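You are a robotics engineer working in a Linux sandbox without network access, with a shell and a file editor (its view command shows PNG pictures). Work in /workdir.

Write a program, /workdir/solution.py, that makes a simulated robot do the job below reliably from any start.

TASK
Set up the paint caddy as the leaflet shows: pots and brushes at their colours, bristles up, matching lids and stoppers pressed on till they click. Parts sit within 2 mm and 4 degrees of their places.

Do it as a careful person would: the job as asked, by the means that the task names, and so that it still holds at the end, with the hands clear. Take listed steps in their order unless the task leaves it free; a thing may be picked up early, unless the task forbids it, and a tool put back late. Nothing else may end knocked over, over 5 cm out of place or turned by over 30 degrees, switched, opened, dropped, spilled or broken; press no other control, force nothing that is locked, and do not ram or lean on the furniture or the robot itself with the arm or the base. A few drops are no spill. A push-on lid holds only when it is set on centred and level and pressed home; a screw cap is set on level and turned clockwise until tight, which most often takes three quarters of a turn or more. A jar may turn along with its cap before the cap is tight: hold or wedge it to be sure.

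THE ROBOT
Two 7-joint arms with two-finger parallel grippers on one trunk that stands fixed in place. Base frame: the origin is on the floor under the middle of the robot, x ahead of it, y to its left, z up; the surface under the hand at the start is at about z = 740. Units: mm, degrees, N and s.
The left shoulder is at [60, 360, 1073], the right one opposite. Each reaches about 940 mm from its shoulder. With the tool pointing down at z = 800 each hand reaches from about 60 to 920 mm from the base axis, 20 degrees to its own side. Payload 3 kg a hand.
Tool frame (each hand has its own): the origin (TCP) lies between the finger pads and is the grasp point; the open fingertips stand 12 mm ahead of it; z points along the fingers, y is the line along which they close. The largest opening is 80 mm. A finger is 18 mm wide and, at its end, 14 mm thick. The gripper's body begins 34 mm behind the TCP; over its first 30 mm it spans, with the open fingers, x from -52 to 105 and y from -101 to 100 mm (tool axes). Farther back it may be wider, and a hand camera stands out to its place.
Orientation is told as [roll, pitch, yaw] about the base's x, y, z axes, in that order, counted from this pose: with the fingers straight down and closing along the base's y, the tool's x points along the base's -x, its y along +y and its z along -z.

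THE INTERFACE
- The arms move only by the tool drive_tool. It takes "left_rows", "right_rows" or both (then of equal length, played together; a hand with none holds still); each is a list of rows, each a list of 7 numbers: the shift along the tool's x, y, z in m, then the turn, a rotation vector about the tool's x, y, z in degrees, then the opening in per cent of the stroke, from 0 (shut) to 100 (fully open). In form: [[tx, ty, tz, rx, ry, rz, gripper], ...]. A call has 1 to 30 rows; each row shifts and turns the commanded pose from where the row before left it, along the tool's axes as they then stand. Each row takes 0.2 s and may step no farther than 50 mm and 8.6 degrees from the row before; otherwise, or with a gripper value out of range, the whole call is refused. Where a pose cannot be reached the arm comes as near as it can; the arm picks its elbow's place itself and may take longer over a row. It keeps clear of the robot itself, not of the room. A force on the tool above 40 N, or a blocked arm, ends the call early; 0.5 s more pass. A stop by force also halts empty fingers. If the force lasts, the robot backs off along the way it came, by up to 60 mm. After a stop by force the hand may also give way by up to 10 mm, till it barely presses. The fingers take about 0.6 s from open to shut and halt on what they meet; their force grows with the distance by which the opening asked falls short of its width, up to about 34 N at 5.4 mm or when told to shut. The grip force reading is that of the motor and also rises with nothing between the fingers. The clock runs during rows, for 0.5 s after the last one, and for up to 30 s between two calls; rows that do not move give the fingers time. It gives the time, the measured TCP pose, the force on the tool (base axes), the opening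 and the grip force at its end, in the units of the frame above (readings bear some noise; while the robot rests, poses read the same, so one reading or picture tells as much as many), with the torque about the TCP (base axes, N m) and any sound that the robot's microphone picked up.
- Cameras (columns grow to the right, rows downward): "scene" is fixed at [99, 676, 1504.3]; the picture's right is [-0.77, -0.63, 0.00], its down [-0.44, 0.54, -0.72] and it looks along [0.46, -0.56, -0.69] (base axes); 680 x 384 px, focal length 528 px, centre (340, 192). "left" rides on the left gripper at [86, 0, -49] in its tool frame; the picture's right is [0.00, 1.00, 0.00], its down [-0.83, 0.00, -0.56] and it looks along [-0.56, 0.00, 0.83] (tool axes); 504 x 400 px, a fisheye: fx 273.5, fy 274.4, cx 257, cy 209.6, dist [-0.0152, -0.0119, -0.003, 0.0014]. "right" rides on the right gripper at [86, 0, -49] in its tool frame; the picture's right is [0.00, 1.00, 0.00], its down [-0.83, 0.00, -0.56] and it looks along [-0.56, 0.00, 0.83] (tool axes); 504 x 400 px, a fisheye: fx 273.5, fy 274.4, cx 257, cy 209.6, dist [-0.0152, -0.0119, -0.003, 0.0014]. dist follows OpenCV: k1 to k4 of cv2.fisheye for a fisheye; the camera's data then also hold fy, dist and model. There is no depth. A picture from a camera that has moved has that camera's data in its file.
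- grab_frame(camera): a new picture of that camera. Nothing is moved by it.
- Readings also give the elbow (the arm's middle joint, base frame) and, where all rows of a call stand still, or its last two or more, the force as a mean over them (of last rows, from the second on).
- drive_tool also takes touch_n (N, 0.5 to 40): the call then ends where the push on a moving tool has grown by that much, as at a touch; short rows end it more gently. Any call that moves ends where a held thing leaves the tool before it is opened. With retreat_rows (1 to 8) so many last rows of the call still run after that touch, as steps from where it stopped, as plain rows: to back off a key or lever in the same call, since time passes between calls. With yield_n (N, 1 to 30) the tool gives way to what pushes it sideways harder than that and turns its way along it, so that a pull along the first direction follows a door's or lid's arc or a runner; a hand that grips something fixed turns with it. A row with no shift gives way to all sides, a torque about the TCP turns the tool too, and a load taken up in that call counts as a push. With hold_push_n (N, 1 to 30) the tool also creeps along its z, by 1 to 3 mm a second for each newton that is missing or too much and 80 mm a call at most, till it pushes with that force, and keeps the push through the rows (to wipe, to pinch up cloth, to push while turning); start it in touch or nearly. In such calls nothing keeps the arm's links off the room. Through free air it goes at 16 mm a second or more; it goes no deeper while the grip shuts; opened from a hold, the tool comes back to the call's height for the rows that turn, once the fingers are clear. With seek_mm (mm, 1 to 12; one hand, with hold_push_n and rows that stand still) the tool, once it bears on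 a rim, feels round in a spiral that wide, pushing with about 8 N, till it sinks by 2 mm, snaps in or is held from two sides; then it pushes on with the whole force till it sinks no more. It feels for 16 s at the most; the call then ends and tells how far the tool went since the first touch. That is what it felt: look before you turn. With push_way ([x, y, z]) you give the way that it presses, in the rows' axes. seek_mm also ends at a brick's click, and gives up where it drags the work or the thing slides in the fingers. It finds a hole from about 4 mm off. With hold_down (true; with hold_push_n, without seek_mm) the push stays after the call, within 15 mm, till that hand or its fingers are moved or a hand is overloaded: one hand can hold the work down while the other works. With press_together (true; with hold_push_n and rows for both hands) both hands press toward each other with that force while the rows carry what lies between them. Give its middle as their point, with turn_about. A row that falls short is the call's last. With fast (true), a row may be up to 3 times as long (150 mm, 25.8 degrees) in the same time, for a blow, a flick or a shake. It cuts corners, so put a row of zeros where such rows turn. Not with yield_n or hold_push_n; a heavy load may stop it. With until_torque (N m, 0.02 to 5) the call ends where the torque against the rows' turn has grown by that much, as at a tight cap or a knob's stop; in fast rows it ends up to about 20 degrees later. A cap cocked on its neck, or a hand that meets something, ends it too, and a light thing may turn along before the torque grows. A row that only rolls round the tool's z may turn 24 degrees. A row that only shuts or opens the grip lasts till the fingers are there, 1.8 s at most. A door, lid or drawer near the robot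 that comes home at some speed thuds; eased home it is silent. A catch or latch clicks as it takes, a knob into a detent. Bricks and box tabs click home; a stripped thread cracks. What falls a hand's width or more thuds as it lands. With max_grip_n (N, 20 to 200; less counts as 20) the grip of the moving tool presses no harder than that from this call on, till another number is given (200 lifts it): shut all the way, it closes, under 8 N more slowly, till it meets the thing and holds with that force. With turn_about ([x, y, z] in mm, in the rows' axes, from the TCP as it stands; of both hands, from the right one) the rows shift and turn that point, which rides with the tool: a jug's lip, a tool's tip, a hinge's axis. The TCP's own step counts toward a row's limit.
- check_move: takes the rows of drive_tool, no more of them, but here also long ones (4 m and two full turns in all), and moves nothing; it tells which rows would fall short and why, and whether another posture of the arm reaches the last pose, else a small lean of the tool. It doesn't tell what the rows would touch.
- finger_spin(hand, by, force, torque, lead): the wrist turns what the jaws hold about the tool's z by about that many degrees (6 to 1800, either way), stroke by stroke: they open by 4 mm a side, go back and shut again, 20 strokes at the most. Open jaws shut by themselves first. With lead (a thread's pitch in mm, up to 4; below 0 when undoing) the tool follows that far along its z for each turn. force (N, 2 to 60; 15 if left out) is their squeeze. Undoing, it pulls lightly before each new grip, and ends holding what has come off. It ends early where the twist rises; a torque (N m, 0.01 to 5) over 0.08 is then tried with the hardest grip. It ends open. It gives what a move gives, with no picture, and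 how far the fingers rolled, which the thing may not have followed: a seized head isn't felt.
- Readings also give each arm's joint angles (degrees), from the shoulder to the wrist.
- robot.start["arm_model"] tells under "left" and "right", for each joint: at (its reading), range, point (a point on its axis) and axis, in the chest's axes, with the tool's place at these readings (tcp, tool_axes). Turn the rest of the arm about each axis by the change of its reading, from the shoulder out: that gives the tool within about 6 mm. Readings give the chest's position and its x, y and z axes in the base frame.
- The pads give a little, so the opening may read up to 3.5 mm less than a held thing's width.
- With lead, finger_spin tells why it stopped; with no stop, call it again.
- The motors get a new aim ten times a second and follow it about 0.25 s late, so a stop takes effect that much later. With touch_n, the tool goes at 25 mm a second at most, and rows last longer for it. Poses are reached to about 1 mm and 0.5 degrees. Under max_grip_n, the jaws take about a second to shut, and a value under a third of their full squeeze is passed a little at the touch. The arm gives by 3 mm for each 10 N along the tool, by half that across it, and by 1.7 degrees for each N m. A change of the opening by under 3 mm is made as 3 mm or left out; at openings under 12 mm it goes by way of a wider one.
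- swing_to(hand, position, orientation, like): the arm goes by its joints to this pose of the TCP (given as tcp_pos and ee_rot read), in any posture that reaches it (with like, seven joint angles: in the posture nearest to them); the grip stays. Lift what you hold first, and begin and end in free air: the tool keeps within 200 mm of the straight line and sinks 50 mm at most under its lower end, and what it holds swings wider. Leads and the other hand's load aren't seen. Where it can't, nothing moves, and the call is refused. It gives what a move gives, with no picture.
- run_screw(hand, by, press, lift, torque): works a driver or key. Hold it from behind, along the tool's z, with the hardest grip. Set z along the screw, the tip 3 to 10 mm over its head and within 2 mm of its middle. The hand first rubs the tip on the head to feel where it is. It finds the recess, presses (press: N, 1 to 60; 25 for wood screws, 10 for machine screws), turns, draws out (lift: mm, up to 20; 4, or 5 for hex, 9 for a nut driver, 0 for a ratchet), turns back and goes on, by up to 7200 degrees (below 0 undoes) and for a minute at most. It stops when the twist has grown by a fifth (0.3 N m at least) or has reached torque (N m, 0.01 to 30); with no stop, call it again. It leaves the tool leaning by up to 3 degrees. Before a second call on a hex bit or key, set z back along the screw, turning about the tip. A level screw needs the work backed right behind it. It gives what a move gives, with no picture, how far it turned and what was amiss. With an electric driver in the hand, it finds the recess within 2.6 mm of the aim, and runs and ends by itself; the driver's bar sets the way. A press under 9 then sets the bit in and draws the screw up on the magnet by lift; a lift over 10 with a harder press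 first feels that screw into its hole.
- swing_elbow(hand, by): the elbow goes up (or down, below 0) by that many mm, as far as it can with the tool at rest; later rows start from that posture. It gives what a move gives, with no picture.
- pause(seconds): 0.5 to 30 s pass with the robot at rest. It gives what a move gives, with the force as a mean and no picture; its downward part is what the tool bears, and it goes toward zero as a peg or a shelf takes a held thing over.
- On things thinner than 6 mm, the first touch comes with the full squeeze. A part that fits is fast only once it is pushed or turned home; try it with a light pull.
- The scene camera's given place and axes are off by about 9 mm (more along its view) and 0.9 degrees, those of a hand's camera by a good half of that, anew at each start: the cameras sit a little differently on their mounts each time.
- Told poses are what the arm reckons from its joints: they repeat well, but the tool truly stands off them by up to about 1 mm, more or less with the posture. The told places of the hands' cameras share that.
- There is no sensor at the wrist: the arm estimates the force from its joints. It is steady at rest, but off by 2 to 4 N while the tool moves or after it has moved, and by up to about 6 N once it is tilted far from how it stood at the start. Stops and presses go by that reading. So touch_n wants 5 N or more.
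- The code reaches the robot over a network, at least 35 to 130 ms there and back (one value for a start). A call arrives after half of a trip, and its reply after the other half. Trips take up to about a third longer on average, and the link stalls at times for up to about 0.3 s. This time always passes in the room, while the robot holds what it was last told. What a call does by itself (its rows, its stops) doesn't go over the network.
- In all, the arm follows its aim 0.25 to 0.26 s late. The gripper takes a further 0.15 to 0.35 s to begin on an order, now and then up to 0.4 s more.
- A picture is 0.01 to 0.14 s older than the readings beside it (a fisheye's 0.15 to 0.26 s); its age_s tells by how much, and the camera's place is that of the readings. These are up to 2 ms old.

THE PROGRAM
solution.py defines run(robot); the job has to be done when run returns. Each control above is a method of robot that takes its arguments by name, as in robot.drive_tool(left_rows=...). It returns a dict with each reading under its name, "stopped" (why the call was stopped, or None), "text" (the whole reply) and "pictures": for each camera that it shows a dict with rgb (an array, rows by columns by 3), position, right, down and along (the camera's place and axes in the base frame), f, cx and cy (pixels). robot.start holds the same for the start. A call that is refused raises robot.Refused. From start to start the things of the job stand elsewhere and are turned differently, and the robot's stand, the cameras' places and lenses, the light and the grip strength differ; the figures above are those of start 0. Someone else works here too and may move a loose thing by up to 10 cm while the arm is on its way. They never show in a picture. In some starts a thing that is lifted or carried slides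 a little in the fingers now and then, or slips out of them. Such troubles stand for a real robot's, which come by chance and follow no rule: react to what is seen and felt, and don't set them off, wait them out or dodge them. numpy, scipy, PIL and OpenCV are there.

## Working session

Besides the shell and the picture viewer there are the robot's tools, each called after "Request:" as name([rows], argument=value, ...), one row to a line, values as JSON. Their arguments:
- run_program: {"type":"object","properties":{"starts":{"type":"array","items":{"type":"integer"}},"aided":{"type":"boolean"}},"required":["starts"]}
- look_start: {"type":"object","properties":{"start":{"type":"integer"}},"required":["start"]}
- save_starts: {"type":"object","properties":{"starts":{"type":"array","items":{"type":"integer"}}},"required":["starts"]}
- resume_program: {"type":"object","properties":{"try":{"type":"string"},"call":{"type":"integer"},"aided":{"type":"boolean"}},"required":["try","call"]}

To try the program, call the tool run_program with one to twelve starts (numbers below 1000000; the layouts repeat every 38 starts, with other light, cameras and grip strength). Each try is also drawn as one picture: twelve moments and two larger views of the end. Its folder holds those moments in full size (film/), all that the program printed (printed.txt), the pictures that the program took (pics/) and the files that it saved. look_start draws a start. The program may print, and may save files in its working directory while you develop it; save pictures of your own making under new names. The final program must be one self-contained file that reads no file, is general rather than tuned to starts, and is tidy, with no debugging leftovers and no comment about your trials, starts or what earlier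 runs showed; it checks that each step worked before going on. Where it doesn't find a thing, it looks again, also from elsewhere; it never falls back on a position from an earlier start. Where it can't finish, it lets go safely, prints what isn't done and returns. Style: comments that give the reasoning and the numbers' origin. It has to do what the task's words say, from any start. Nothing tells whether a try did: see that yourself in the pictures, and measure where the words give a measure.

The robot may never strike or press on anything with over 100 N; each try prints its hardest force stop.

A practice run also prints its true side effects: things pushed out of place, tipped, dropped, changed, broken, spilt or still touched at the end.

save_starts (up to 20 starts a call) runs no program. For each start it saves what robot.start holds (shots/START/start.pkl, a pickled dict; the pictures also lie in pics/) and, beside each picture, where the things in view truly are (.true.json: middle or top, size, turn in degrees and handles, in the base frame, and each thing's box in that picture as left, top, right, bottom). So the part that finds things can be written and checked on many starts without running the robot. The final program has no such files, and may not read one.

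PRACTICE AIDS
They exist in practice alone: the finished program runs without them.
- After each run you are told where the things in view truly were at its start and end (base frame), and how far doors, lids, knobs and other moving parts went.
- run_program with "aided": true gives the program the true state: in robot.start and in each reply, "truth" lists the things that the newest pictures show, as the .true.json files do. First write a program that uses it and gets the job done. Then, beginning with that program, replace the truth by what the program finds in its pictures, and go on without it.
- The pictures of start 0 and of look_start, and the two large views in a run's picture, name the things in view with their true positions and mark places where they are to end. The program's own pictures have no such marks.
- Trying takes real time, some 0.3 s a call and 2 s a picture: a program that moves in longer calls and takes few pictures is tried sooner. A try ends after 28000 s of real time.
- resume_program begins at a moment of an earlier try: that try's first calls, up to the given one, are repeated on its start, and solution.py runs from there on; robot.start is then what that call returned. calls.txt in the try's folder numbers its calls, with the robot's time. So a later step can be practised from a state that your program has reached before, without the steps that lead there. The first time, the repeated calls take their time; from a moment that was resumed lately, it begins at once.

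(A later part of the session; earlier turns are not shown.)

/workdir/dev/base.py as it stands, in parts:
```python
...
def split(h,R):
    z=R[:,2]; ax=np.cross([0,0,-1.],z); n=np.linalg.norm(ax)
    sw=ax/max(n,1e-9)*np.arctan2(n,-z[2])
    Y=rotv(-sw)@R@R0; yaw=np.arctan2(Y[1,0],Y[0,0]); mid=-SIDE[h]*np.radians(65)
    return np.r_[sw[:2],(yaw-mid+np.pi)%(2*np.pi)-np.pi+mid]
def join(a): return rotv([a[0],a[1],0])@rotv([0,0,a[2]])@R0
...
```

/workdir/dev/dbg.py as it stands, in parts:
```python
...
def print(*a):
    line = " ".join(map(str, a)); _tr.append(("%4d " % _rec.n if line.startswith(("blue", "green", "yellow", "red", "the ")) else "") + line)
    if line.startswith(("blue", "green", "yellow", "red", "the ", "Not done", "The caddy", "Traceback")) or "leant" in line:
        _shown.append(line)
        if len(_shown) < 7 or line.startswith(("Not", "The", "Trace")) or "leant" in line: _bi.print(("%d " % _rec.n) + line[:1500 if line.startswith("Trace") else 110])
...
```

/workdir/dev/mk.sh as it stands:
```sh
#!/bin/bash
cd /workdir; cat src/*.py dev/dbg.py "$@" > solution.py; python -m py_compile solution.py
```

View /workdir/v/e1.png

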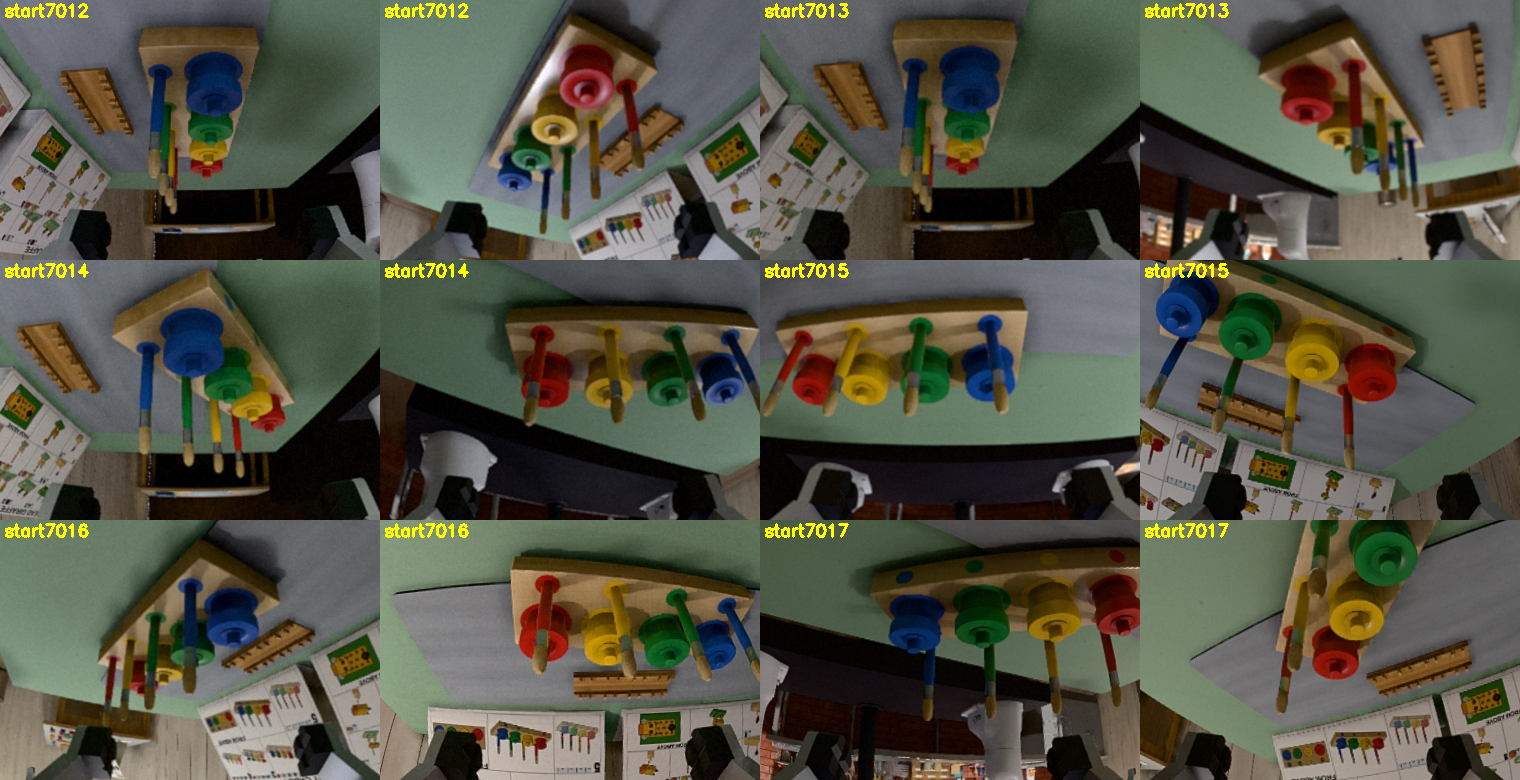

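View /workdir/v/e2.png

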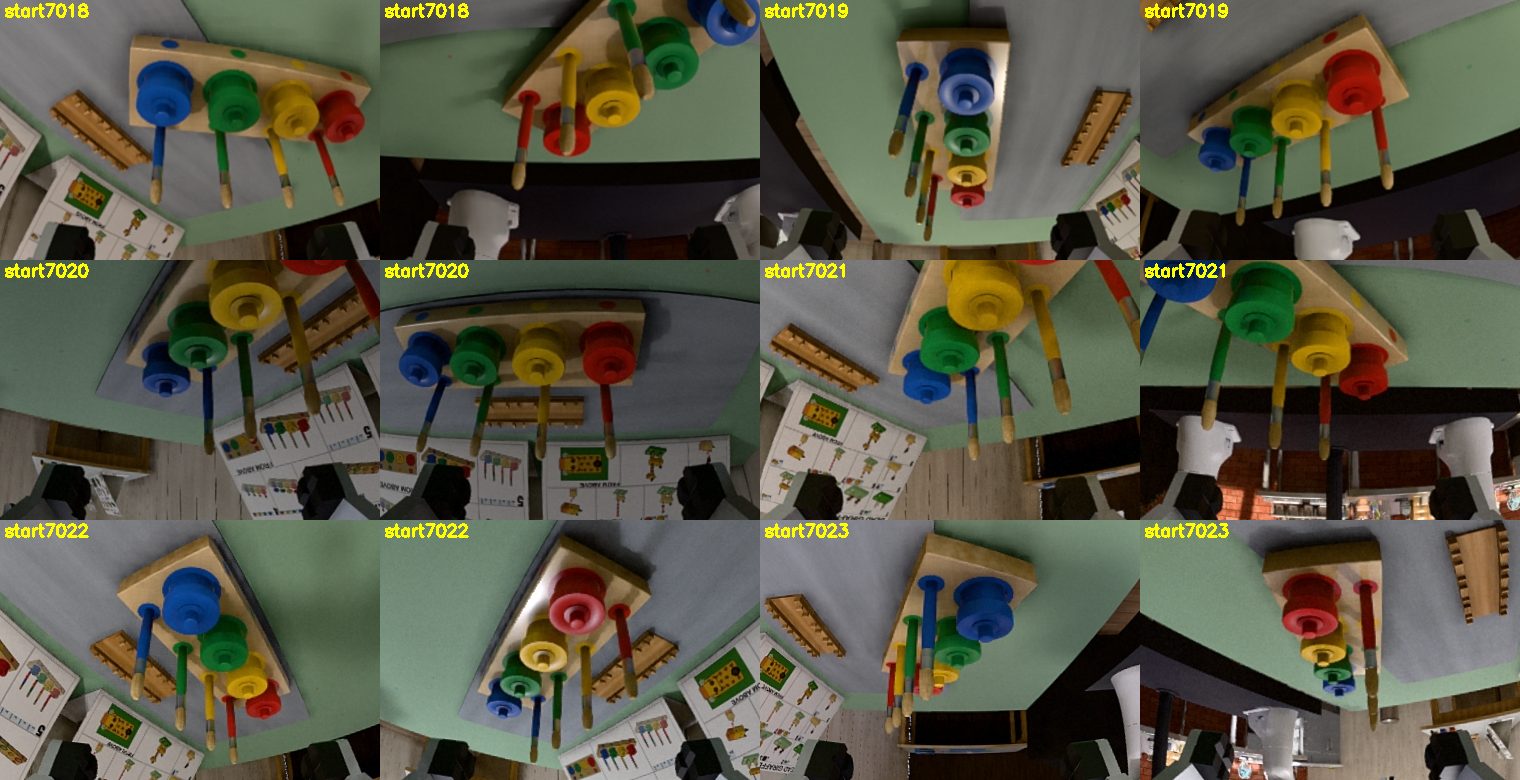

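```bash
cd /workdir; dev/mk.sh; grep -n "trace\|stopped" dev/dbg.py | head -20 | cut -c1-220
```

```text
11:import pickle as _pk, time as _time, traceback as _tb
70:        _say("END cpu %.0f" % _time.process_time()); _pk.dump(_rec.log, open("log.pk", "wb")); _pk.dump(_snaps, open("snaps.pk", "wb")); open("trace.txt", "w").write("\n".join(_tr) + "\n")
```

Request:
run_program(starts=[7022], aided=true)

```text
start 7022: the program ran to its end; ended at 914 s after 597 calls; force stops 0; side effects: none; picture: runs/032_start7022/film.png
truly, at the start (base frame, mm): paint caddy middle [580.0, 55.0, 761.0], turned -90.0 degrees; non-spill pot middle [655.0, 277.0, 775.0], turned -90.0 degrees; chubby brush middle [739.0, 78.0, 764.0], turned -90.0 degrees; non-spill pot middle [548.0, 301.0, 775.0], turned -141.0 degrees; chubby brush middle [739.0, -14.0, 764.0], turned -90.0 degrees; non-spill pot middle [620.0, 400.0, 775.0], turned -19.0 degrees; chubby brush middle [739.0, 32.0, 764.0], turned -90.0 degrees; non-spill pot middle [534.0, 424.0, 774.0], turned -34.0 degrees; chubby brush middle [739.0, 124.0, 764.0], turned -90.0 degrees; funnel lid middle [520.0, -278.0, 753.0], turned -104.0 degrees; pot stopper middle [745.0, -155.0, 758.0], turned 0.0 degrees; funnel lid middle [668.0, -290.0, 753.0], turned -117.0 degrees; pot stopper middle [767.0, -97.0, 758.0], turned -41.0 degrees; funnel lid middle [580.0, -175.0, 753.0], turned 83.0 degrees; pot stopper middle [694.0, 189.0, 758.0], turned 71.0 degrees; funnel lid middle [655.0, -167.0, 753.0], turned 0.0 degrees
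truly, at the end (base frame, mm): paint caddy middle [581.0, 56.0, 761.0], turned -90.0 degrees; non-spill pot middle [565.0, 169.0, 783.0], turned -170.0 degrees; chubby brush middle [623.0, 170.0, 821.0], turned 150.0 degrees; non-spill pot middle [565.0, 94.0, 783.0], turned -176.0 degrees; chubby brush middle [623.0, 94.0, 821.0], turned -27.0 degrees; non-spill pot middle [564.0, 18.0, 783.0], turned -64.0 degrees; chubby brush middle [623.0, 18.0, 822.0], turned -29.0 degrees; non-spill pot middle [564.0, -58.0, 783.0], turned -173.0 degrees; chubby brush middle [622.0, -59.0, 821.0], turned 151.0 degrees; funnel lid middle [565.0, 169.0, 808.0], turned -139.0 degrees; pot stopper middle [565.0, 169.0, 817.0], turned 89.0 degrees; funnel lid middle [565.0, 94.0, 808.0], turned -67.0 degrees; pot stopper middle [565.0, 94.0, 817.0], turned -112.0 degrees; funnel lid middle [564.0, 18.0, 808.0], turned -116.0 degrees; pot stopper middle [564.0, 18.0, 817.0], turned 166.0 degrees; funnel lid middle [564.0, -58.0, 808.0], turned -2.0 degrees
597 The caddy is set up.
```

```bash
cd /workdir; cp dev/final_v2.py solution.py; python - <<'E'
import re
L=[l.split() for l in open('runs/031_start7022/calls.txt')]
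out=[];t0=0
for w in L:
    n,t,name=int(w[0]),float(w[1]),w[3]
    if 150<=n<=290: out.append(f"{n}{ {'drive_tool':'d','check_move':'c','grab_frame':'G','swing_to':'S','pause':'PAUSE'}.get(name,name)}{t-t0:.1f}"+(' '.join(w[4:]) ))
    t0=t
print(' '.join(out)); print([w for w in L if w[3]=='pause' or len(w)>4][:10])
E
grep -n "PLAN" runs/032_start7022/trace.txt | cut -c1-90 | head -12; ls runs/031_start7022/pics | grep png | sed -n 30,50p | tr '\n' ' '
```

```text
150G0.0 151c0.3 152d4.5 153G0.1 154c0.2 155d4.5 156d1.7 157d1.1 158d1.0 159d0.7 160d2.7 161d1.1 162d2.4 163G0.1 164d2.1 165c0.2 166d3.7 167c0.1 168d4.0 169G0.0 170c0.1 171d3.8 172G0.1 173d1.6 174d3.0 175d0.9 176d0.8 177d1.5 178d1.4 179d2.0 180PAUSE1.5 181d1.6 182c0.3 183d1.7 184G0.1 185c0.1 186d4.3 187G0.1 188PAUSE1.8 189c1.0 190d6.0 191S2.6 192d0.8 193c0.2 194d4.2 195G0.1 196c0.0 197d3.6 198G0.1 199d1.4 200d3.0 201d0.9 202d0.8 203d1.6 204d1.6 205c0.1 206d2.4 207G0.1 208d1.4 209d1.0 210d0.9 211d0.8 212d2.0 213d1.1 214d2.8 215d1.2 216d2.4 217G0.0 218d1.9 219c0.2 220d4.1 221S1.6 222c0.1 223d5.2 224G0.0 225c0.2 226d3.7 227G0.1 228d1.3 229d3.0 230d0.9 231d0.8 232d1.7 233d1.6 234c0.1 235d2.6 236G0.0 237d1.5 238d1.2 239d0.9 240d1.0 241d1.3 242d2.0 243d1.2 244d2.4 245d1.3 246d2.4 247G0.1 248d1.6 249c0.2 250d4.4 251c0.0 252d3.4 253G0.1 254c0.1 255d3.9 256G0.1 257d1.4 258d3.0 259d0.9 260d0.8 261d1.6 262d1.6 263c0.1 264d3.6 265G0.0 266d1.5 267d0.9 268d1.0 269d0.7 270d2.2 271d1.2 272d2.4 273d1.2 274d2.3 275G0.1 276d1.6 277c0.1 278d3.6 279G0.1 280c0.1 281d3.5 282G0.1 283d1.3 284d3.0 285d0.9 286d0.8 287d1.7 288d1.5 289c0.2 290d3.9
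[['180', '273.7', 's', 'pause'], ['188', '283.7', 's', 'pause']]
3:  57    86s PLAN blue pot [534.8 424.1 774. ] left insert phi 0 lean/yaw [-14.  -0. -74.
8:  81   134s PLAN green pot [620.7 401.  774.2] left insert phi 0 lean/yaw [-0. -0. -4.] 
13: 110   177s PLAN yellow pot [548.2 301.2 775.6] left insert phi 0 lean/yaw [ -0.  -0. -
18: 134   209s PLAN red pot [655.6 277.6 774.3] left insert phi 0 lean/yaw [ 0. -0. 36.] c
23: 163   250s PLAN blue lid [ 655.1 -166.9  752.8] right insert phi 0 lean/yaw [  0.   0.
29: 192   292s PLAN green lid [ 580.1 -174.9  752.7] right insert phi 0 lean/yaw [  0.   0
35: 218   332s PLAN yellow lid [ 668.2 -290.3  752.5] right insert phi 0 lean/yaw [-0.  0.
41: 244   367s PLAN red lid [ 520.2 -278.2  752.8] right insert phi 0 lean/yaw [ -0.   0. 
47: 270   404s PLAN blue stopper [745.3 265.3 757.8] left insert phi 0 lean/yaw [-0. -0. -
53: 298   448s PLAN green stopper [694.3 189.2 757.6] left insert phi 0 lean/yaw [ 0. -0. 
59: 325   490s PLAN yellow stopper [767.2 -97.  757.6] right insert phi 0 lean/yaw [ 0. -0
65: 359   544s PLAN red stopper [ 745.2 -155.   758.3] right insert phi 0 lean/yaw [ 0. -0
140_left.png 150_left.png 159_left.png 163_left.png 167_left.png 177_left.png 180_right.png 191_left.png 198_right.png 201_right.png 214_right.png 218_right.png 227_right.png 230_right.png 239_right.png 250_right.png 258_left.png 261_left.png 271_left.png 283_left.png 289_right.png 
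```

```bash
cd /workdir; cat > solution.py <<'E'
def run(robot):
    print(robot.start["stopped"], "|", robot.start["text"][:700])
E
```

```text
(no output)
```

Request:
resume_program(try="031_start7022", call=178, aided=true)

```text
start 7022: the program ran to its end; ended at 270 s after 0 calls; force stops 0; side effects: none; picture: runs/033_start7022/film.png
truly, at the start (base frame, mm): paint caddy middle [580.0, 55.0, 761.0], turned -90.0 degrees; non-spill pot middle [655.0, 277.0, 775.0], turned -90.0 degrees; chubby brush middle [739.0, 78.0, 764.0], turned -90.0 degrees; non-spill pot middle [548.0, 301.0, 775.0], turned -141.0 degrees; chubby brush middle [739.0, -14.0, 764.0], turned -90.0 degrees; non-spill pot middle [620.0, 400.0, 775.0], turned -19.0 degrees; chubby brush middle [739.0, 32.0, 764.0], turned -90.0 degrees; non-spill pot middle [534.0, 424.0, 774.0], turned -34.0 degrees; chubby brush middle [739.0, 124.0, 764.0], turned -90.0 degrees; funnel lid middle [520.0, -278.0, 753.0], turned -104.0 degrees; pot stopper middle [745.0, -155.0, 758.0], turned 0.0 degrees; funnel lid middle [668.0, -290.0, 753.0], turned -117.0 degrees; pot stopper middle [767.0, -97.0, 758.0], turned -41.0 degrees; funnel lid middle [580.0, -175.0, 753.0], turned 83.0 degrees; pot stopper middle [694.0, 189.0, 758.0], turned 71.0 degrees; funnel lid middle [655.0, -167.0, 753.0], turned 0.0 degrees
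truly, at the end (base frame, mm): paint caddy middle [580.0, 55.0, 761.0], turned -90.0 degrees; non-spill pot middle [564.0, 168.0, 783.0], turned 154.0 degrees; chubby brush middle [739.0, 78.0, 764.0], turned -90.0 degrees; non-spill pot middle [564.0, 93.0, 783.0], turned 164.0 degrees; chubby brush middle [739.0, -14.0, 764.0], turned -90.0 degrees; non-spill pot middle [564.0, 17.0, 783.0], turned -50.0 degrees; chubby brush middle [739.0, 32.0, 764.0], turned -90.0 degrees; non-spill pot middle [564.0, -59.0, 783.0], turned 8.0 degrees; chubby brush middle [739.0, 124.0, 764.0], turned -90.0 degrees; funnel lid middle [520.0, -278.0, 753.0], turned -104.0 degrees; pot stopper middle [745.0, -155.0, 758.0], turned 0.0 degrees; funnel lid middle [668.0, -290.0, 753.0], turned -117.0 degrees; pot stopper middle [767.0, -97.0, 758.0], turned -41.0 degrees; funnel lid middle [580.0, -175.0, 753.0], turned 83.0 degrees; pot stopper middle [694.0, 189.0, 758.0], turned 71.0 degrees; funnel lid middle [699.0, -100.0, 753.0], turned 1.0 degrees
None | clock: 270.2
left_tcp_pos: [399.0, 569.9, 1000.4]
left_ee_rot: [-0.1, 0.0, 0.1]
left_force: [0.9, -0.8, -0.1]
left_mean force: [0.93, -0.67, -0.1]
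left_wrist_torque: [0.15, 0.09, 0.09]
left_width: 68.2
left_gripper_force: 0.1
left_joint angles: [-17.8, -20.9, -14.2, 151.4, -6.5, 49.2, -26.7]
left_elbow: [18.1, 368.1, 1397.1]
right_tcp_pos: [654.4, -167.5, 762.7]
right_ee_rot: [0.1, -15.0, 56.5]
right_force: [-0.1, -0.4, -0.9]
right_mean force: [-0.16, -0.37, -0.87]
right_wrist_torque: [-0.08, -0.15, 0.14]
right_width: 74.0
right_gripper_force: 0.0
right_joint angles: [-14.7, 45.7, 28.6, 114.5, -30.8, 16.2, -22.9]
right_elbow: [337.9, -391.8, 1242.0]
right joints allow a turn about the tool's
```

```bash
cd /workdir; python - <<'E'
L=[l.split() for l in open('runs/031_start7022/calls.txt')]
t0=0;seg=[];first=1
for w in L:
    n,t,name=int(w[0]),float(w[1]),w[3]
    if name=='drive_tool':
        if not seg: first=n
        seg.append('%.1f'%(t-t0))
    else:
        if len(seg)>=6: print(first,' '.join(seg))
        seg=[]
    t0=t
E
```

```text
65 1.4 2.9 0.9 0.8 1.7 1.5
74 1.7 0.9 1.0 0.7 2.9 1.2 2.4
89 1.4 3.0 0.9 0.8 1.7 1.5
102 3.7 1.7 1.1 1.0 1.0 2.6 1.2 2.4
118 1.4 3.0 0.9 0.8 1.7 1.5
127 1.6 1.2 0.9 1.0 2.8 1.2 2.3
142 1.5 3.0 0.8 0.8 1.7 1.6
155 4.5 1.7 1.1 1.0 0.7 2.7 1.1 2.4
173 1.6 3.0 0.9 0.8 1.5 1.4 2.0
199 1.4 3.0 0.9 0.8 1.6 1.6
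208 1.4 1.0 0.9 0.8 2.0 1.1 2.8 1.2 2.4
228 1.3 3.0 0.9 0.8 1.7 1.6
237 1.5 1.2 0.9 1.0 1.3 2.0 1.2 2.4 1.3 2.4
257 1.4 3.0 0.9 0.8 1.6 1.6
266 1.5 0.9 1.0 0.7 2.2 1.2 2.4 1.2 2.3
283 1.3 3.0 0.9 0.8 1.7 1.5
292 1.4 1.0 0.9 1.0 1.3 2.1 1.1 2.7 1.2 2.3
312 2.8 3.0 0.8 0.8 1.2 1.5
321 1.4 1.2 0.9 0.8 2.0 1.2 2.4
336 2.9 3.0 0.9 0.8 1.0 1.5
346 1.4 1.0 0.9 1.0 2.0 1.1 2.7 1.2 2.3
367 3.0 3.0 0.9 0.8 1.2 1.5
377 1.5 0.9 1.0 0.9 2.2 1.2 2.6 1.2 2.3
394 2.8 3.0 0.9 0.8 1.2 1.5
403 1.2 1.2 0.9 0.8 2.2 1.2 2.9 0.9 2.4
422 1.3 3.0 0.9 0.8 1.2 1.5
435 1.2 1.8 0.9 0.8 1.2 1.1 1.8
452 3.9 1.5 1.1 1.0 1.0 2.5 1.0 2.3
470 1.3 3.0 0.9 0.8 1.1 1.6
483 1.2 1.9 0.9 0.7 1.2 1.2 1.7
499 4.2 1.4 1.2 0.9 0.8 2.6 1.1 2.4
518 1.3 3.0 0.9 0.8 1.0 1.5
531 1.2 1.8 0.9 0.8 1.1 1.2 1.8
548 4.8 1.4 1.2 0.9 1.0 2.6 1.1 2.4
567 1.3 3.0 0.8 0.9 1.1 1.6
580 1.2 1.8 0.9 0.8 1.2 1.1 1.8
596 4.8 1.4 1.2 0.9 1.0 2.6 1.1 2.4
```

Request:
resume_program(try="031_start7022", call=400, aided=true)

```text
start 7022: the program ran to its end; ended at 604 s after 0 calls; force stops 1, the hardest at 43 N; side effects: ca stopper red is still touched; picture: runs/034_start7022/film.png
truly, at the start (base frame, mm): paint caddy middle [580.0, 55.0, 761.0], turned -90.0 degrees; non-spill pot middle [655.0, 277.0, 775.0], turned -90.0 degrees; chubby brush middle [739.0, 78.0, 764.0], turned -90.0 degrees; non-spill pot middle [548.0, 301.0, 775.0], turned -141.0 degrees; chubby brush middle [739.0, -14.0, 764.0], turned -90.0 degrees; non-spill pot middle [620.0, 400.0, 775.0], turned -19.0 degrees; chubby brush middle [739.0, 32.0, 764.0], turned -90.0 degrees; non-spill pot middle [534.0, 424.0, 774.0], turned -34.0 degrees; chubby brush middle [739.0, 124.0, 764.0], turned -90.0 degrees; funnel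 lid middle [520.0, -278.0, 753.0], turned -104.0 degrees; pot stopper middle [745.0, -155.0, 758.0], turned 0.0 degrees; funnel lid middle [668.0, -290.0, 753.0], turned -117.0 degrees; pot stopper middle [767.0, -97.0, 758.0], turned -41.0 degrees; funnel lid middle [580.0, -175.0, 753.0], turned 83.0 degrees; pot stopper middle [694.0, 189.0, 758.0], turned 71.0 degrees; funnel lid middle [655.0, -167.0, 753.0], turned 0.0 degrees
truly, at the end (base frame, mm): paint caddy middle [581.0, 55.0, 761.0], turned -90.0 degrees; non-spill pot middle [565.0, 169.0, 783.0], turned 152.0 degrees; chubby brush middle [739.0, 78.0, 764.0], turned -90.0 degrees; non-spill pot middle [565.0, 93.0, 783.0], turned 163.0 degrees; chubby brush middle [739.0, -14.0, 764.0], turned -90.0 degrees; non-spill pot middle [564.0, 17.0, 783.0], turned -49.0 degrees; chubby brush middle [739.0, 32.0, 764.0], turned -90.0 degrees; non-spill pot middle [565.0, -59.0, 783.0], turned 8.0 degrees; chubby brush middle [739.0, 124.0, 764.0], turned -90.0 degrees; pot stopper middle [745.0, -155.0, 793.0], turned 0.0 degrees; funnel lid middle [565.0, 93.0, 808.0], turned -86.0 degrees; pot stopper middle [565.0, 93.0, 817.0], turned 159.0 degrees; funnel lid middle [564.0, 17.0, 808.0], turned 79.0 degrees; pot stopper middle [564.0, 17.0, 817.0], turned 165.0 degrees; funnel lid middle [565.0, -59.0, 808.0], turned 4.0 degrees; pot stopper middle [565.0, -59.0, 817.0], turned -5.0 degrees
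None | every row is in reach
```

Request:
resume_program(try="031_start7022", call=299, aided=true)

```text
start 7022: the program ran to its end; ended at 447 s after 0 calls; force stops 1, the hardest at 43 N; side effects: ca lid red is still touched; picture: runs/035_start7022/film.png
truly, at the start (base frame, mm): paint caddy middle [580.0, 55.0, 761.0], turned -90.0 degrees; non-spill pot middle [655.0, 277.0, 775.0], turned -90.0 degrees; chubby brush middle [739.0, 78.0, 764.0], turned -90.0 degrees; non-spill pot middle [548.0, 301.0, 775.0], turned -141.0 degrees; chubby brush middle [739.0, -14.0, 764.0], turned -90.0 degrees; non-spill pot middle [620.0, 400.0, 775.0], turned -19.0 degrees; chubby brush middle [739.0, 32.0, 764.0], turned -90.0 degrees; non-spill pot middle [534.0, 424.0, 774.0], turned -34.0 degrees; chubby brush middle [739.0, 124.0, 764.0], turned -90.0 degrees; funnel lid middle [520.0, -278.0, 753.0], turned -104.0 degrees; pot stopper middle [745.0, -155.0, 758.0], turned 0.0 degrees; funnel lid middle [668.0, -290.0, 753.0], turned -117.0 degrees; pot stopper middle [767.0, -97.0, 758.0], turned -41.0 degrees; funnel lid middle [580.0, -175.0, 753.0], turned 83.0 degrees; pot stopper middle [694.0, 189.0, 758.0], turned 71.0 degrees; funnel lid middle [655.0, -167.0, 753.0], turned 0.0 degrees
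truly, at the end (base frame, mm): paint caddy middle [581.0, 55.0, 761.0], turned -90.0 degrees; non-spill pot middle [565.0, 169.0, 783.0], turned 153.0 degrees; chubby brush middle [739.0, 78.0, 764.0], turned -90.0 degrees; non-spill pot middle [565.0, 94.0, 783.0], turned 163.0 degrees; chubby brush middle [739.0, -14.0, 764.0], turned -90.0 degrees; non-spill pot middle [565.0, 17.0, 783.0], turned -50.0 degrees; chubby brush middle [739.0, 32.0, 764.0], turned -90.0 degrees; non-spill pot middle [565.0, -59.0, 783.0], turned 8.0 degrees; chubby brush middle [739.0, 124.0, 764.0], turned -90.0 degrees; funnel lid middle [565.0, 170.0, 808.0], turned -149.0 degrees; pot stopper middle [745.0, -155.0, 758.0], turned 0.0 degrees; funnel lid middle [565.0, 94.0, 808.0], turned -86.0 degrees; pot stopper middle [767.0, -97.0, 758.0], turned -41.0 degrees; funnel lid middle [565.0, 17.0, 808.0], turned 79.0 degrees; pot stopper middle [694.0, 189.0, 758.0], turned 71.0 degrees; funnel lid middle [565.0, -59.0, 808.0], turned 4.0 degrees
stopped in row 11 (right hand): the force on the tool changed by as much as was asked; the commanded pose now lies on the row's line, as far along as the tool got | clock: 446.5
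left_tcp_pos: [400.1, 569.9, 1000.7]
left_ee_rot: [0.1, 0.3, -0.1]
left_force: [-0.6, -0.9, 0.3]
left_wrist_torque: [0.22, -0.08, -0.08]
left_width: 74.0
left_gripper_force: 0.1
left_joint angles: [6.8, -25.3, -38.6, 150.5, -20.1, 51.8, -16.3]
left_elbow: [-9.9, 420.1, 1386.1]
right_tcp_pos: [565.0, 169.7, 815.6]
right_ee_rot: [-0.1, 0.6, 125.6]
right_force: [-0.7, -2.4, 0.6]
right_wrist_torque: [0.21, -0.12, 0.04]
right_width: 57.1
right_gripper_force: 31.0
right_joint angles: [29.5, 53.9, 22.8, 78.5, -24.1, 52.4, -66.9]
right_elbow: [305.0, -184.1, 1198.1]
right joints allow a turn about the tool's z of: [210.0, -150.0]
chest position: [-0.0, -0.1, 1073.0]
chest axes: [[1.0, 0
```

```bash
cd /workdir; cat > solution.py <<'E'
def run(robot):
    s = robot.start
    print(s["stopped"], "|", s.get("heard"), s.get("right_tcp_pos"), s.get("right_force"), s.get("right_width"))
E
```

```text
(no output)
```

Request:
resume_program(try="031_start7022", call=214, aided=true)

```text
start 7022: the program ran to its end; ended at 324 s after 0 calls; force stops 0; side effects: ca lid blue is still touched; picture: runs/036_start7022/film.png
truly, at the start (base frame, mm): paint caddy middle [580.0, 55.0, 761.0], turned -90.0 degrees; non-spill pot middle [655.0, 277.0, 775.0], turned -90.0 degrees; chubby brush middle [739.0, 78.0, 764.0], turned -90.0 degrees; non-spill pot middle [548.0, 301.0, 775.0], turned -141.0 degrees; chubby brush middle [739.0, -14.0, 764.0], turned -90.0 degrees; non-spill pot middle [620.0, 400.0, 775.0], turned -19.0 degrees; chubby brush middle [739.0, 32.0, 764.0], turned -90.0 degrees; non-spill pot middle [534.0, 424.0, 774.0], turned -34.0 degrees; chubby brush middle [739.0, 124.0, 764.0], turned -90.0 degrees; funnel lid middle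 [520.0, -278.0, 753.0], turned -104.0 degrees; pot stopper middle [745.0, -155.0, 758.0], turned 0.0 degrees; funnel lid middle [668.0, -290.0, 753.0], turned -117.0 degrees; pot stopper middle [767.0, -97.0, 758.0], turned -41.0 degrees; funnel lid middle [580.0, -175.0, 753.0], turned 83.0 degrees; pot stopper middle [694.0, 189.0, 758.0], turned 71.0 degrees; funnel lid middle [655.0, -167.0, 753.0], turned 0.0 degrees
truly, at the end (base frame, mm): paint caddy middle [580.0, 55.0, 761.0], turned -90.0 degrees; non-spill pot middle [564.0, 169.0, 783.0], turned 154.0 degrees; chubby brush middle [739.0, 78.0, 764.0], turned -90.0 degrees; non-spill pot middle [565.0, 94.0, 783.0], turned 164.0 degrees; chubby brush middle [739.0, -14.0, 764.0], turned -90.0 degrees; non-spill pot middle [565.0, 17.0, 783.0], turned -50.0 degrees; chubby brush middle [739.0, 32.0, 764.0], turned -90.0 degrees; non-spill pot middle [565.0, -59.0, 783.0], turned 8.0 degrees; chubby brush middle [739.0, 124.0, 764.0], turned -90.0 degrees; funnel lid middle [520.0, -278.0, 753.0], turned -104.0 degrees; pot stopper middle [745.0, -155.0, 758.0], turned 0.0 degrees; funnel lid middle [668.0, -290.0, 753.0], turned -117.0 degrees; pot stopper middle [767.0, -97.0, 758.0], turned -41.0 degrees; funnel lid middle [580.0, -175.0, 753.0], turned 83.0 degrees; pot stopper middle [694.0, 189.0, 758.0], turned 71.0 degrees; funnel lid middle [565.0, -59.0, 808.0], turned 4.0 degrees
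stopped in row 11 (right hand): the force on the tool changed by as much as was asked; the commanded pose now lies on the row's line, as far along as the tool got | snap [565.0, -58.9, 812.6] [-0.9, -0.5, 1.6] 57.1
```

Request:
resume_program(try="031_start7022", call=244, aided=true)

```text
start 7022: the program ran to its end; ended at 369 s after 0 calls; force stops 0; side effects: ca lid green is still touched; picture: runs/037_start7022/film.png
truly, at the start (base frame, mm): paint caddy middle [580.0, 55.0, 761.0], turned -90.0 degrees; non-spill pot middle [655.0, 277.0, 775.0], turned -90.0 degrees; chubby brush middle [739.0, 78.0, 764.0], turned -90.0 degrees; non-spill pot middle [548.0, 301.0, 775.0], turned -141.0 degrees; chubby brush middle [739.0, -14.0, 764.0], turned -90.0 degrees; non-spill pot middle [620.0, 400.0, 775.0], turned -19.0 degrees; chubby brush middle [739.0, 32.0, 764.0], turned -90.0 degrees; non-spill pot middle [534.0, 424.0, 774.0], turned -34.0 degrees; chubby brush middle [739.0, 124.0, 764.0], turned -90.0 degrees; funnel lid middle [520.0, -278.0, 753.0], turned -104.0 degrees; pot stopper middle [745.0, -155.0, 758.0], turned 0.0 degrees; funnel lid middle [668.0, -290.0, 753.0], turned -117.0 degrees; pot stopper middle [767.0, -97.0, 758.0], turned -41.0 degrees; funnel lid middle [580.0, -175.0, 753.0], turned 83.0 degrees; pot stopper middle [694.0, 189.0, 758.0], turned 71.0 degrees; funnel lid middle [655.0, -167.0, 753.0], turned 0.0 degrees
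truly, at the end (base frame, mm): paint caddy middle [581.0, 55.0, 761.0], turned -90.0 degrees; non-spill pot middle [564.0, 168.0, 783.0], turned 154.0 degrees; chubby brush middle [739.0, 78.0, 764.0], turned -90.0 degrees; non-spill pot middle [565.0, 93.0, 783.0], turned 164.0 degrees; chubby brush middle [739.0, -14.0, 764.0], turned -90.0 degrees; non-spill pot middle [565.0, 17.0, 783.0], turned -50.0 degrees; chubby brush middle [739.0, 32.0, 764.0], turned -90.0 degrees; non-spill pot middle [565.0, -59.0, 783.0], turned 8.0 degrees; chubby brush middle [739.0, 124.0, 764.0], turned -90.0 degrees; funnel lid middle [520.0, -278.0, 753.0], turned -104.0 degrees; pot stopper middle [745.0, -155.0, 758.0], turned 0.0 degrees; funnel lid middle [668.0, -290.0, 753.0], turned -117.0 degrees; pot stopper middle [767.0, -97.0, 758.0], turned -41.0 degrees; funnel lid middle [565.0, 16.0, 808.0], turned 79.0 degrees; pot stopper middle [694.0, 189.0, 758.0], turned 71.0 degrees; funnel lid middle [565.0, -59.0, 808.0], turned 4.0 degrees
stopped in row 9 (left hand): the force on the tool changed by as much as was asked; the commanded pose now lies on the row's line, as far along as the tool got | snap [399.9, -570.1, 1000.1] [-0.4, -1.2, -1.3] 74.2
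```

Request:
resume_program(try="031_start7022", call=272, aided=true)

```text
start 7022: the program ran to its end; ended at 409 s after 0 calls; force stops 1, the hardest at 43 N; side effects: ca lid yellow is still touched; picture: runs/038_start7022/film.png
truly, at the start (base frame, mm): paint caddy middle [580.0, 55.0, 761.0], turned -90.0 degrees; non-spill pot middle [655.0, 277.0, 775.0], turned -90.0 degrees; chubby brush middle [739.0, 78.0, 764.0], turned -90.0 degrees; non-spill pot middle [548.0, 301.0, 775.0], turned -141.0 degrees; chubby brush middle [739.0, -14.0, 764.0], turned -90.0 degrees; non-spill pot middle [620.0, 400.0, 775.0], turned -19.0 degrees; chubby brush middle [739.0, 32.0, 764.0], turned -90.0 degrees; non-spill pot middle [534.0, 424.0, 774.0], turned -34.0 degrees; chubby brush middle [739.0, 124.0, 764.0], turned -90.0 degrees; funnel lid middle [520.0, -278.0, 753.0], turned -104.0 degrees; pot stopper middle [745.0, -155.0, 758.0], turned 0.0 degrees; funnel lid middle [668.0, -290.0, 753.0], turned -117.0 degrees; pot stopper middle [767.0, -97.0, 758.0], turned -41.0 degrees; funnel lid middle [580.0, -175.0, 753.0], turned 83.0 degrees; pot stopper middle [694.0, 189.0, 758.0], turned 71.0 degrees; funnel lid middle [655.0, -167.0, 753.0], turned 0.0 degrees
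truly, at the end (base frame, mm): paint caddy middle [581.0, 55.0, 761.0], turned -90.0 degrees; non-spill pot middle [564.0, 169.0, 783.0], turned 154.0 degrees; chubby brush middle [739.0, 78.0, 764.0], turned -90.0 degrees; non-spill pot middle [565.0, 94.0, 783.0], turned 163.0 degrees; chubby brush middle [739.0, -14.0, 764.0], turned -90.0 degrees; non-spill pot middle [565.0, 17.0, 783.0], turned -50.0 degrees; chubby brush middle [739.0, 32.0, 764.0], turned -90.0 degrees; non-spill pot middle [565.0, -59.0, 783.0], turned 8.0 degrees; chubby brush middle [739.0, 124.0, 764.0], turned -90.0 degrees; funnel lid middle [520.0, -278.0, 753.0], turned -104.0 degrees; pot stopper middle [745.0, -155.0, 758.0], turned 0.0 degrees; funnel lid middle [565.0, 94.0, 808.0], turned -86.0 degrees; pot stopper middle [767.0, -97.0, 758.0], turned -41.0 degrees; funnel lid middle [565.0, 17.0, 808.0], turned 79.0 degrees; pot stopper middle [694.0, 189.0, 758.0], turned 71.0 degrees; funnel lid middle [565.0, -59.0, 808.0], turned 4.0 degrees
stopped in row 10 (right hand): the force on the tool passed its limit at 43 N (the readings are from after the stop); the commanded pose is now the measured one | snap [564.8, 93.8, 818.6] [0.1, -1.7, 1.4] 56.2
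```

```bash
cd /workdir; cp dev/final_v2.py solution.py; md5sum solution.py; cat src/*.py | md5sum; grep -n "open(\|import \|print(" solution.py; grep -n -i "trial\|start [0-9]\|earlier run\|debug\|truth\|TODO" solution.py
```

```text
bfc35435eeed0119a8cdc3fe7302eede  solution.py
bfc35435eeed0119a8cdc3fe7302eede  -
10:import contextlib
11:import copy
12:import functools
13:import itertools
15:import cv2
16:import numpy as np
17:from scipy.spatial.transform import Rotation
1732:                    print(f"{part}: it is not in its place")
1766:            print(f"{subject}: {trouble}")
1773:                print(f"{part}: it has slipped out of the fingers")
1790:                        print(f"{part}: it is nowhere to be seen")
1802:                print(f"{part}: {trouble}")
1862:    print("Not done: " + ", ".join(undone) if undone else "The caddy is set up.")
```

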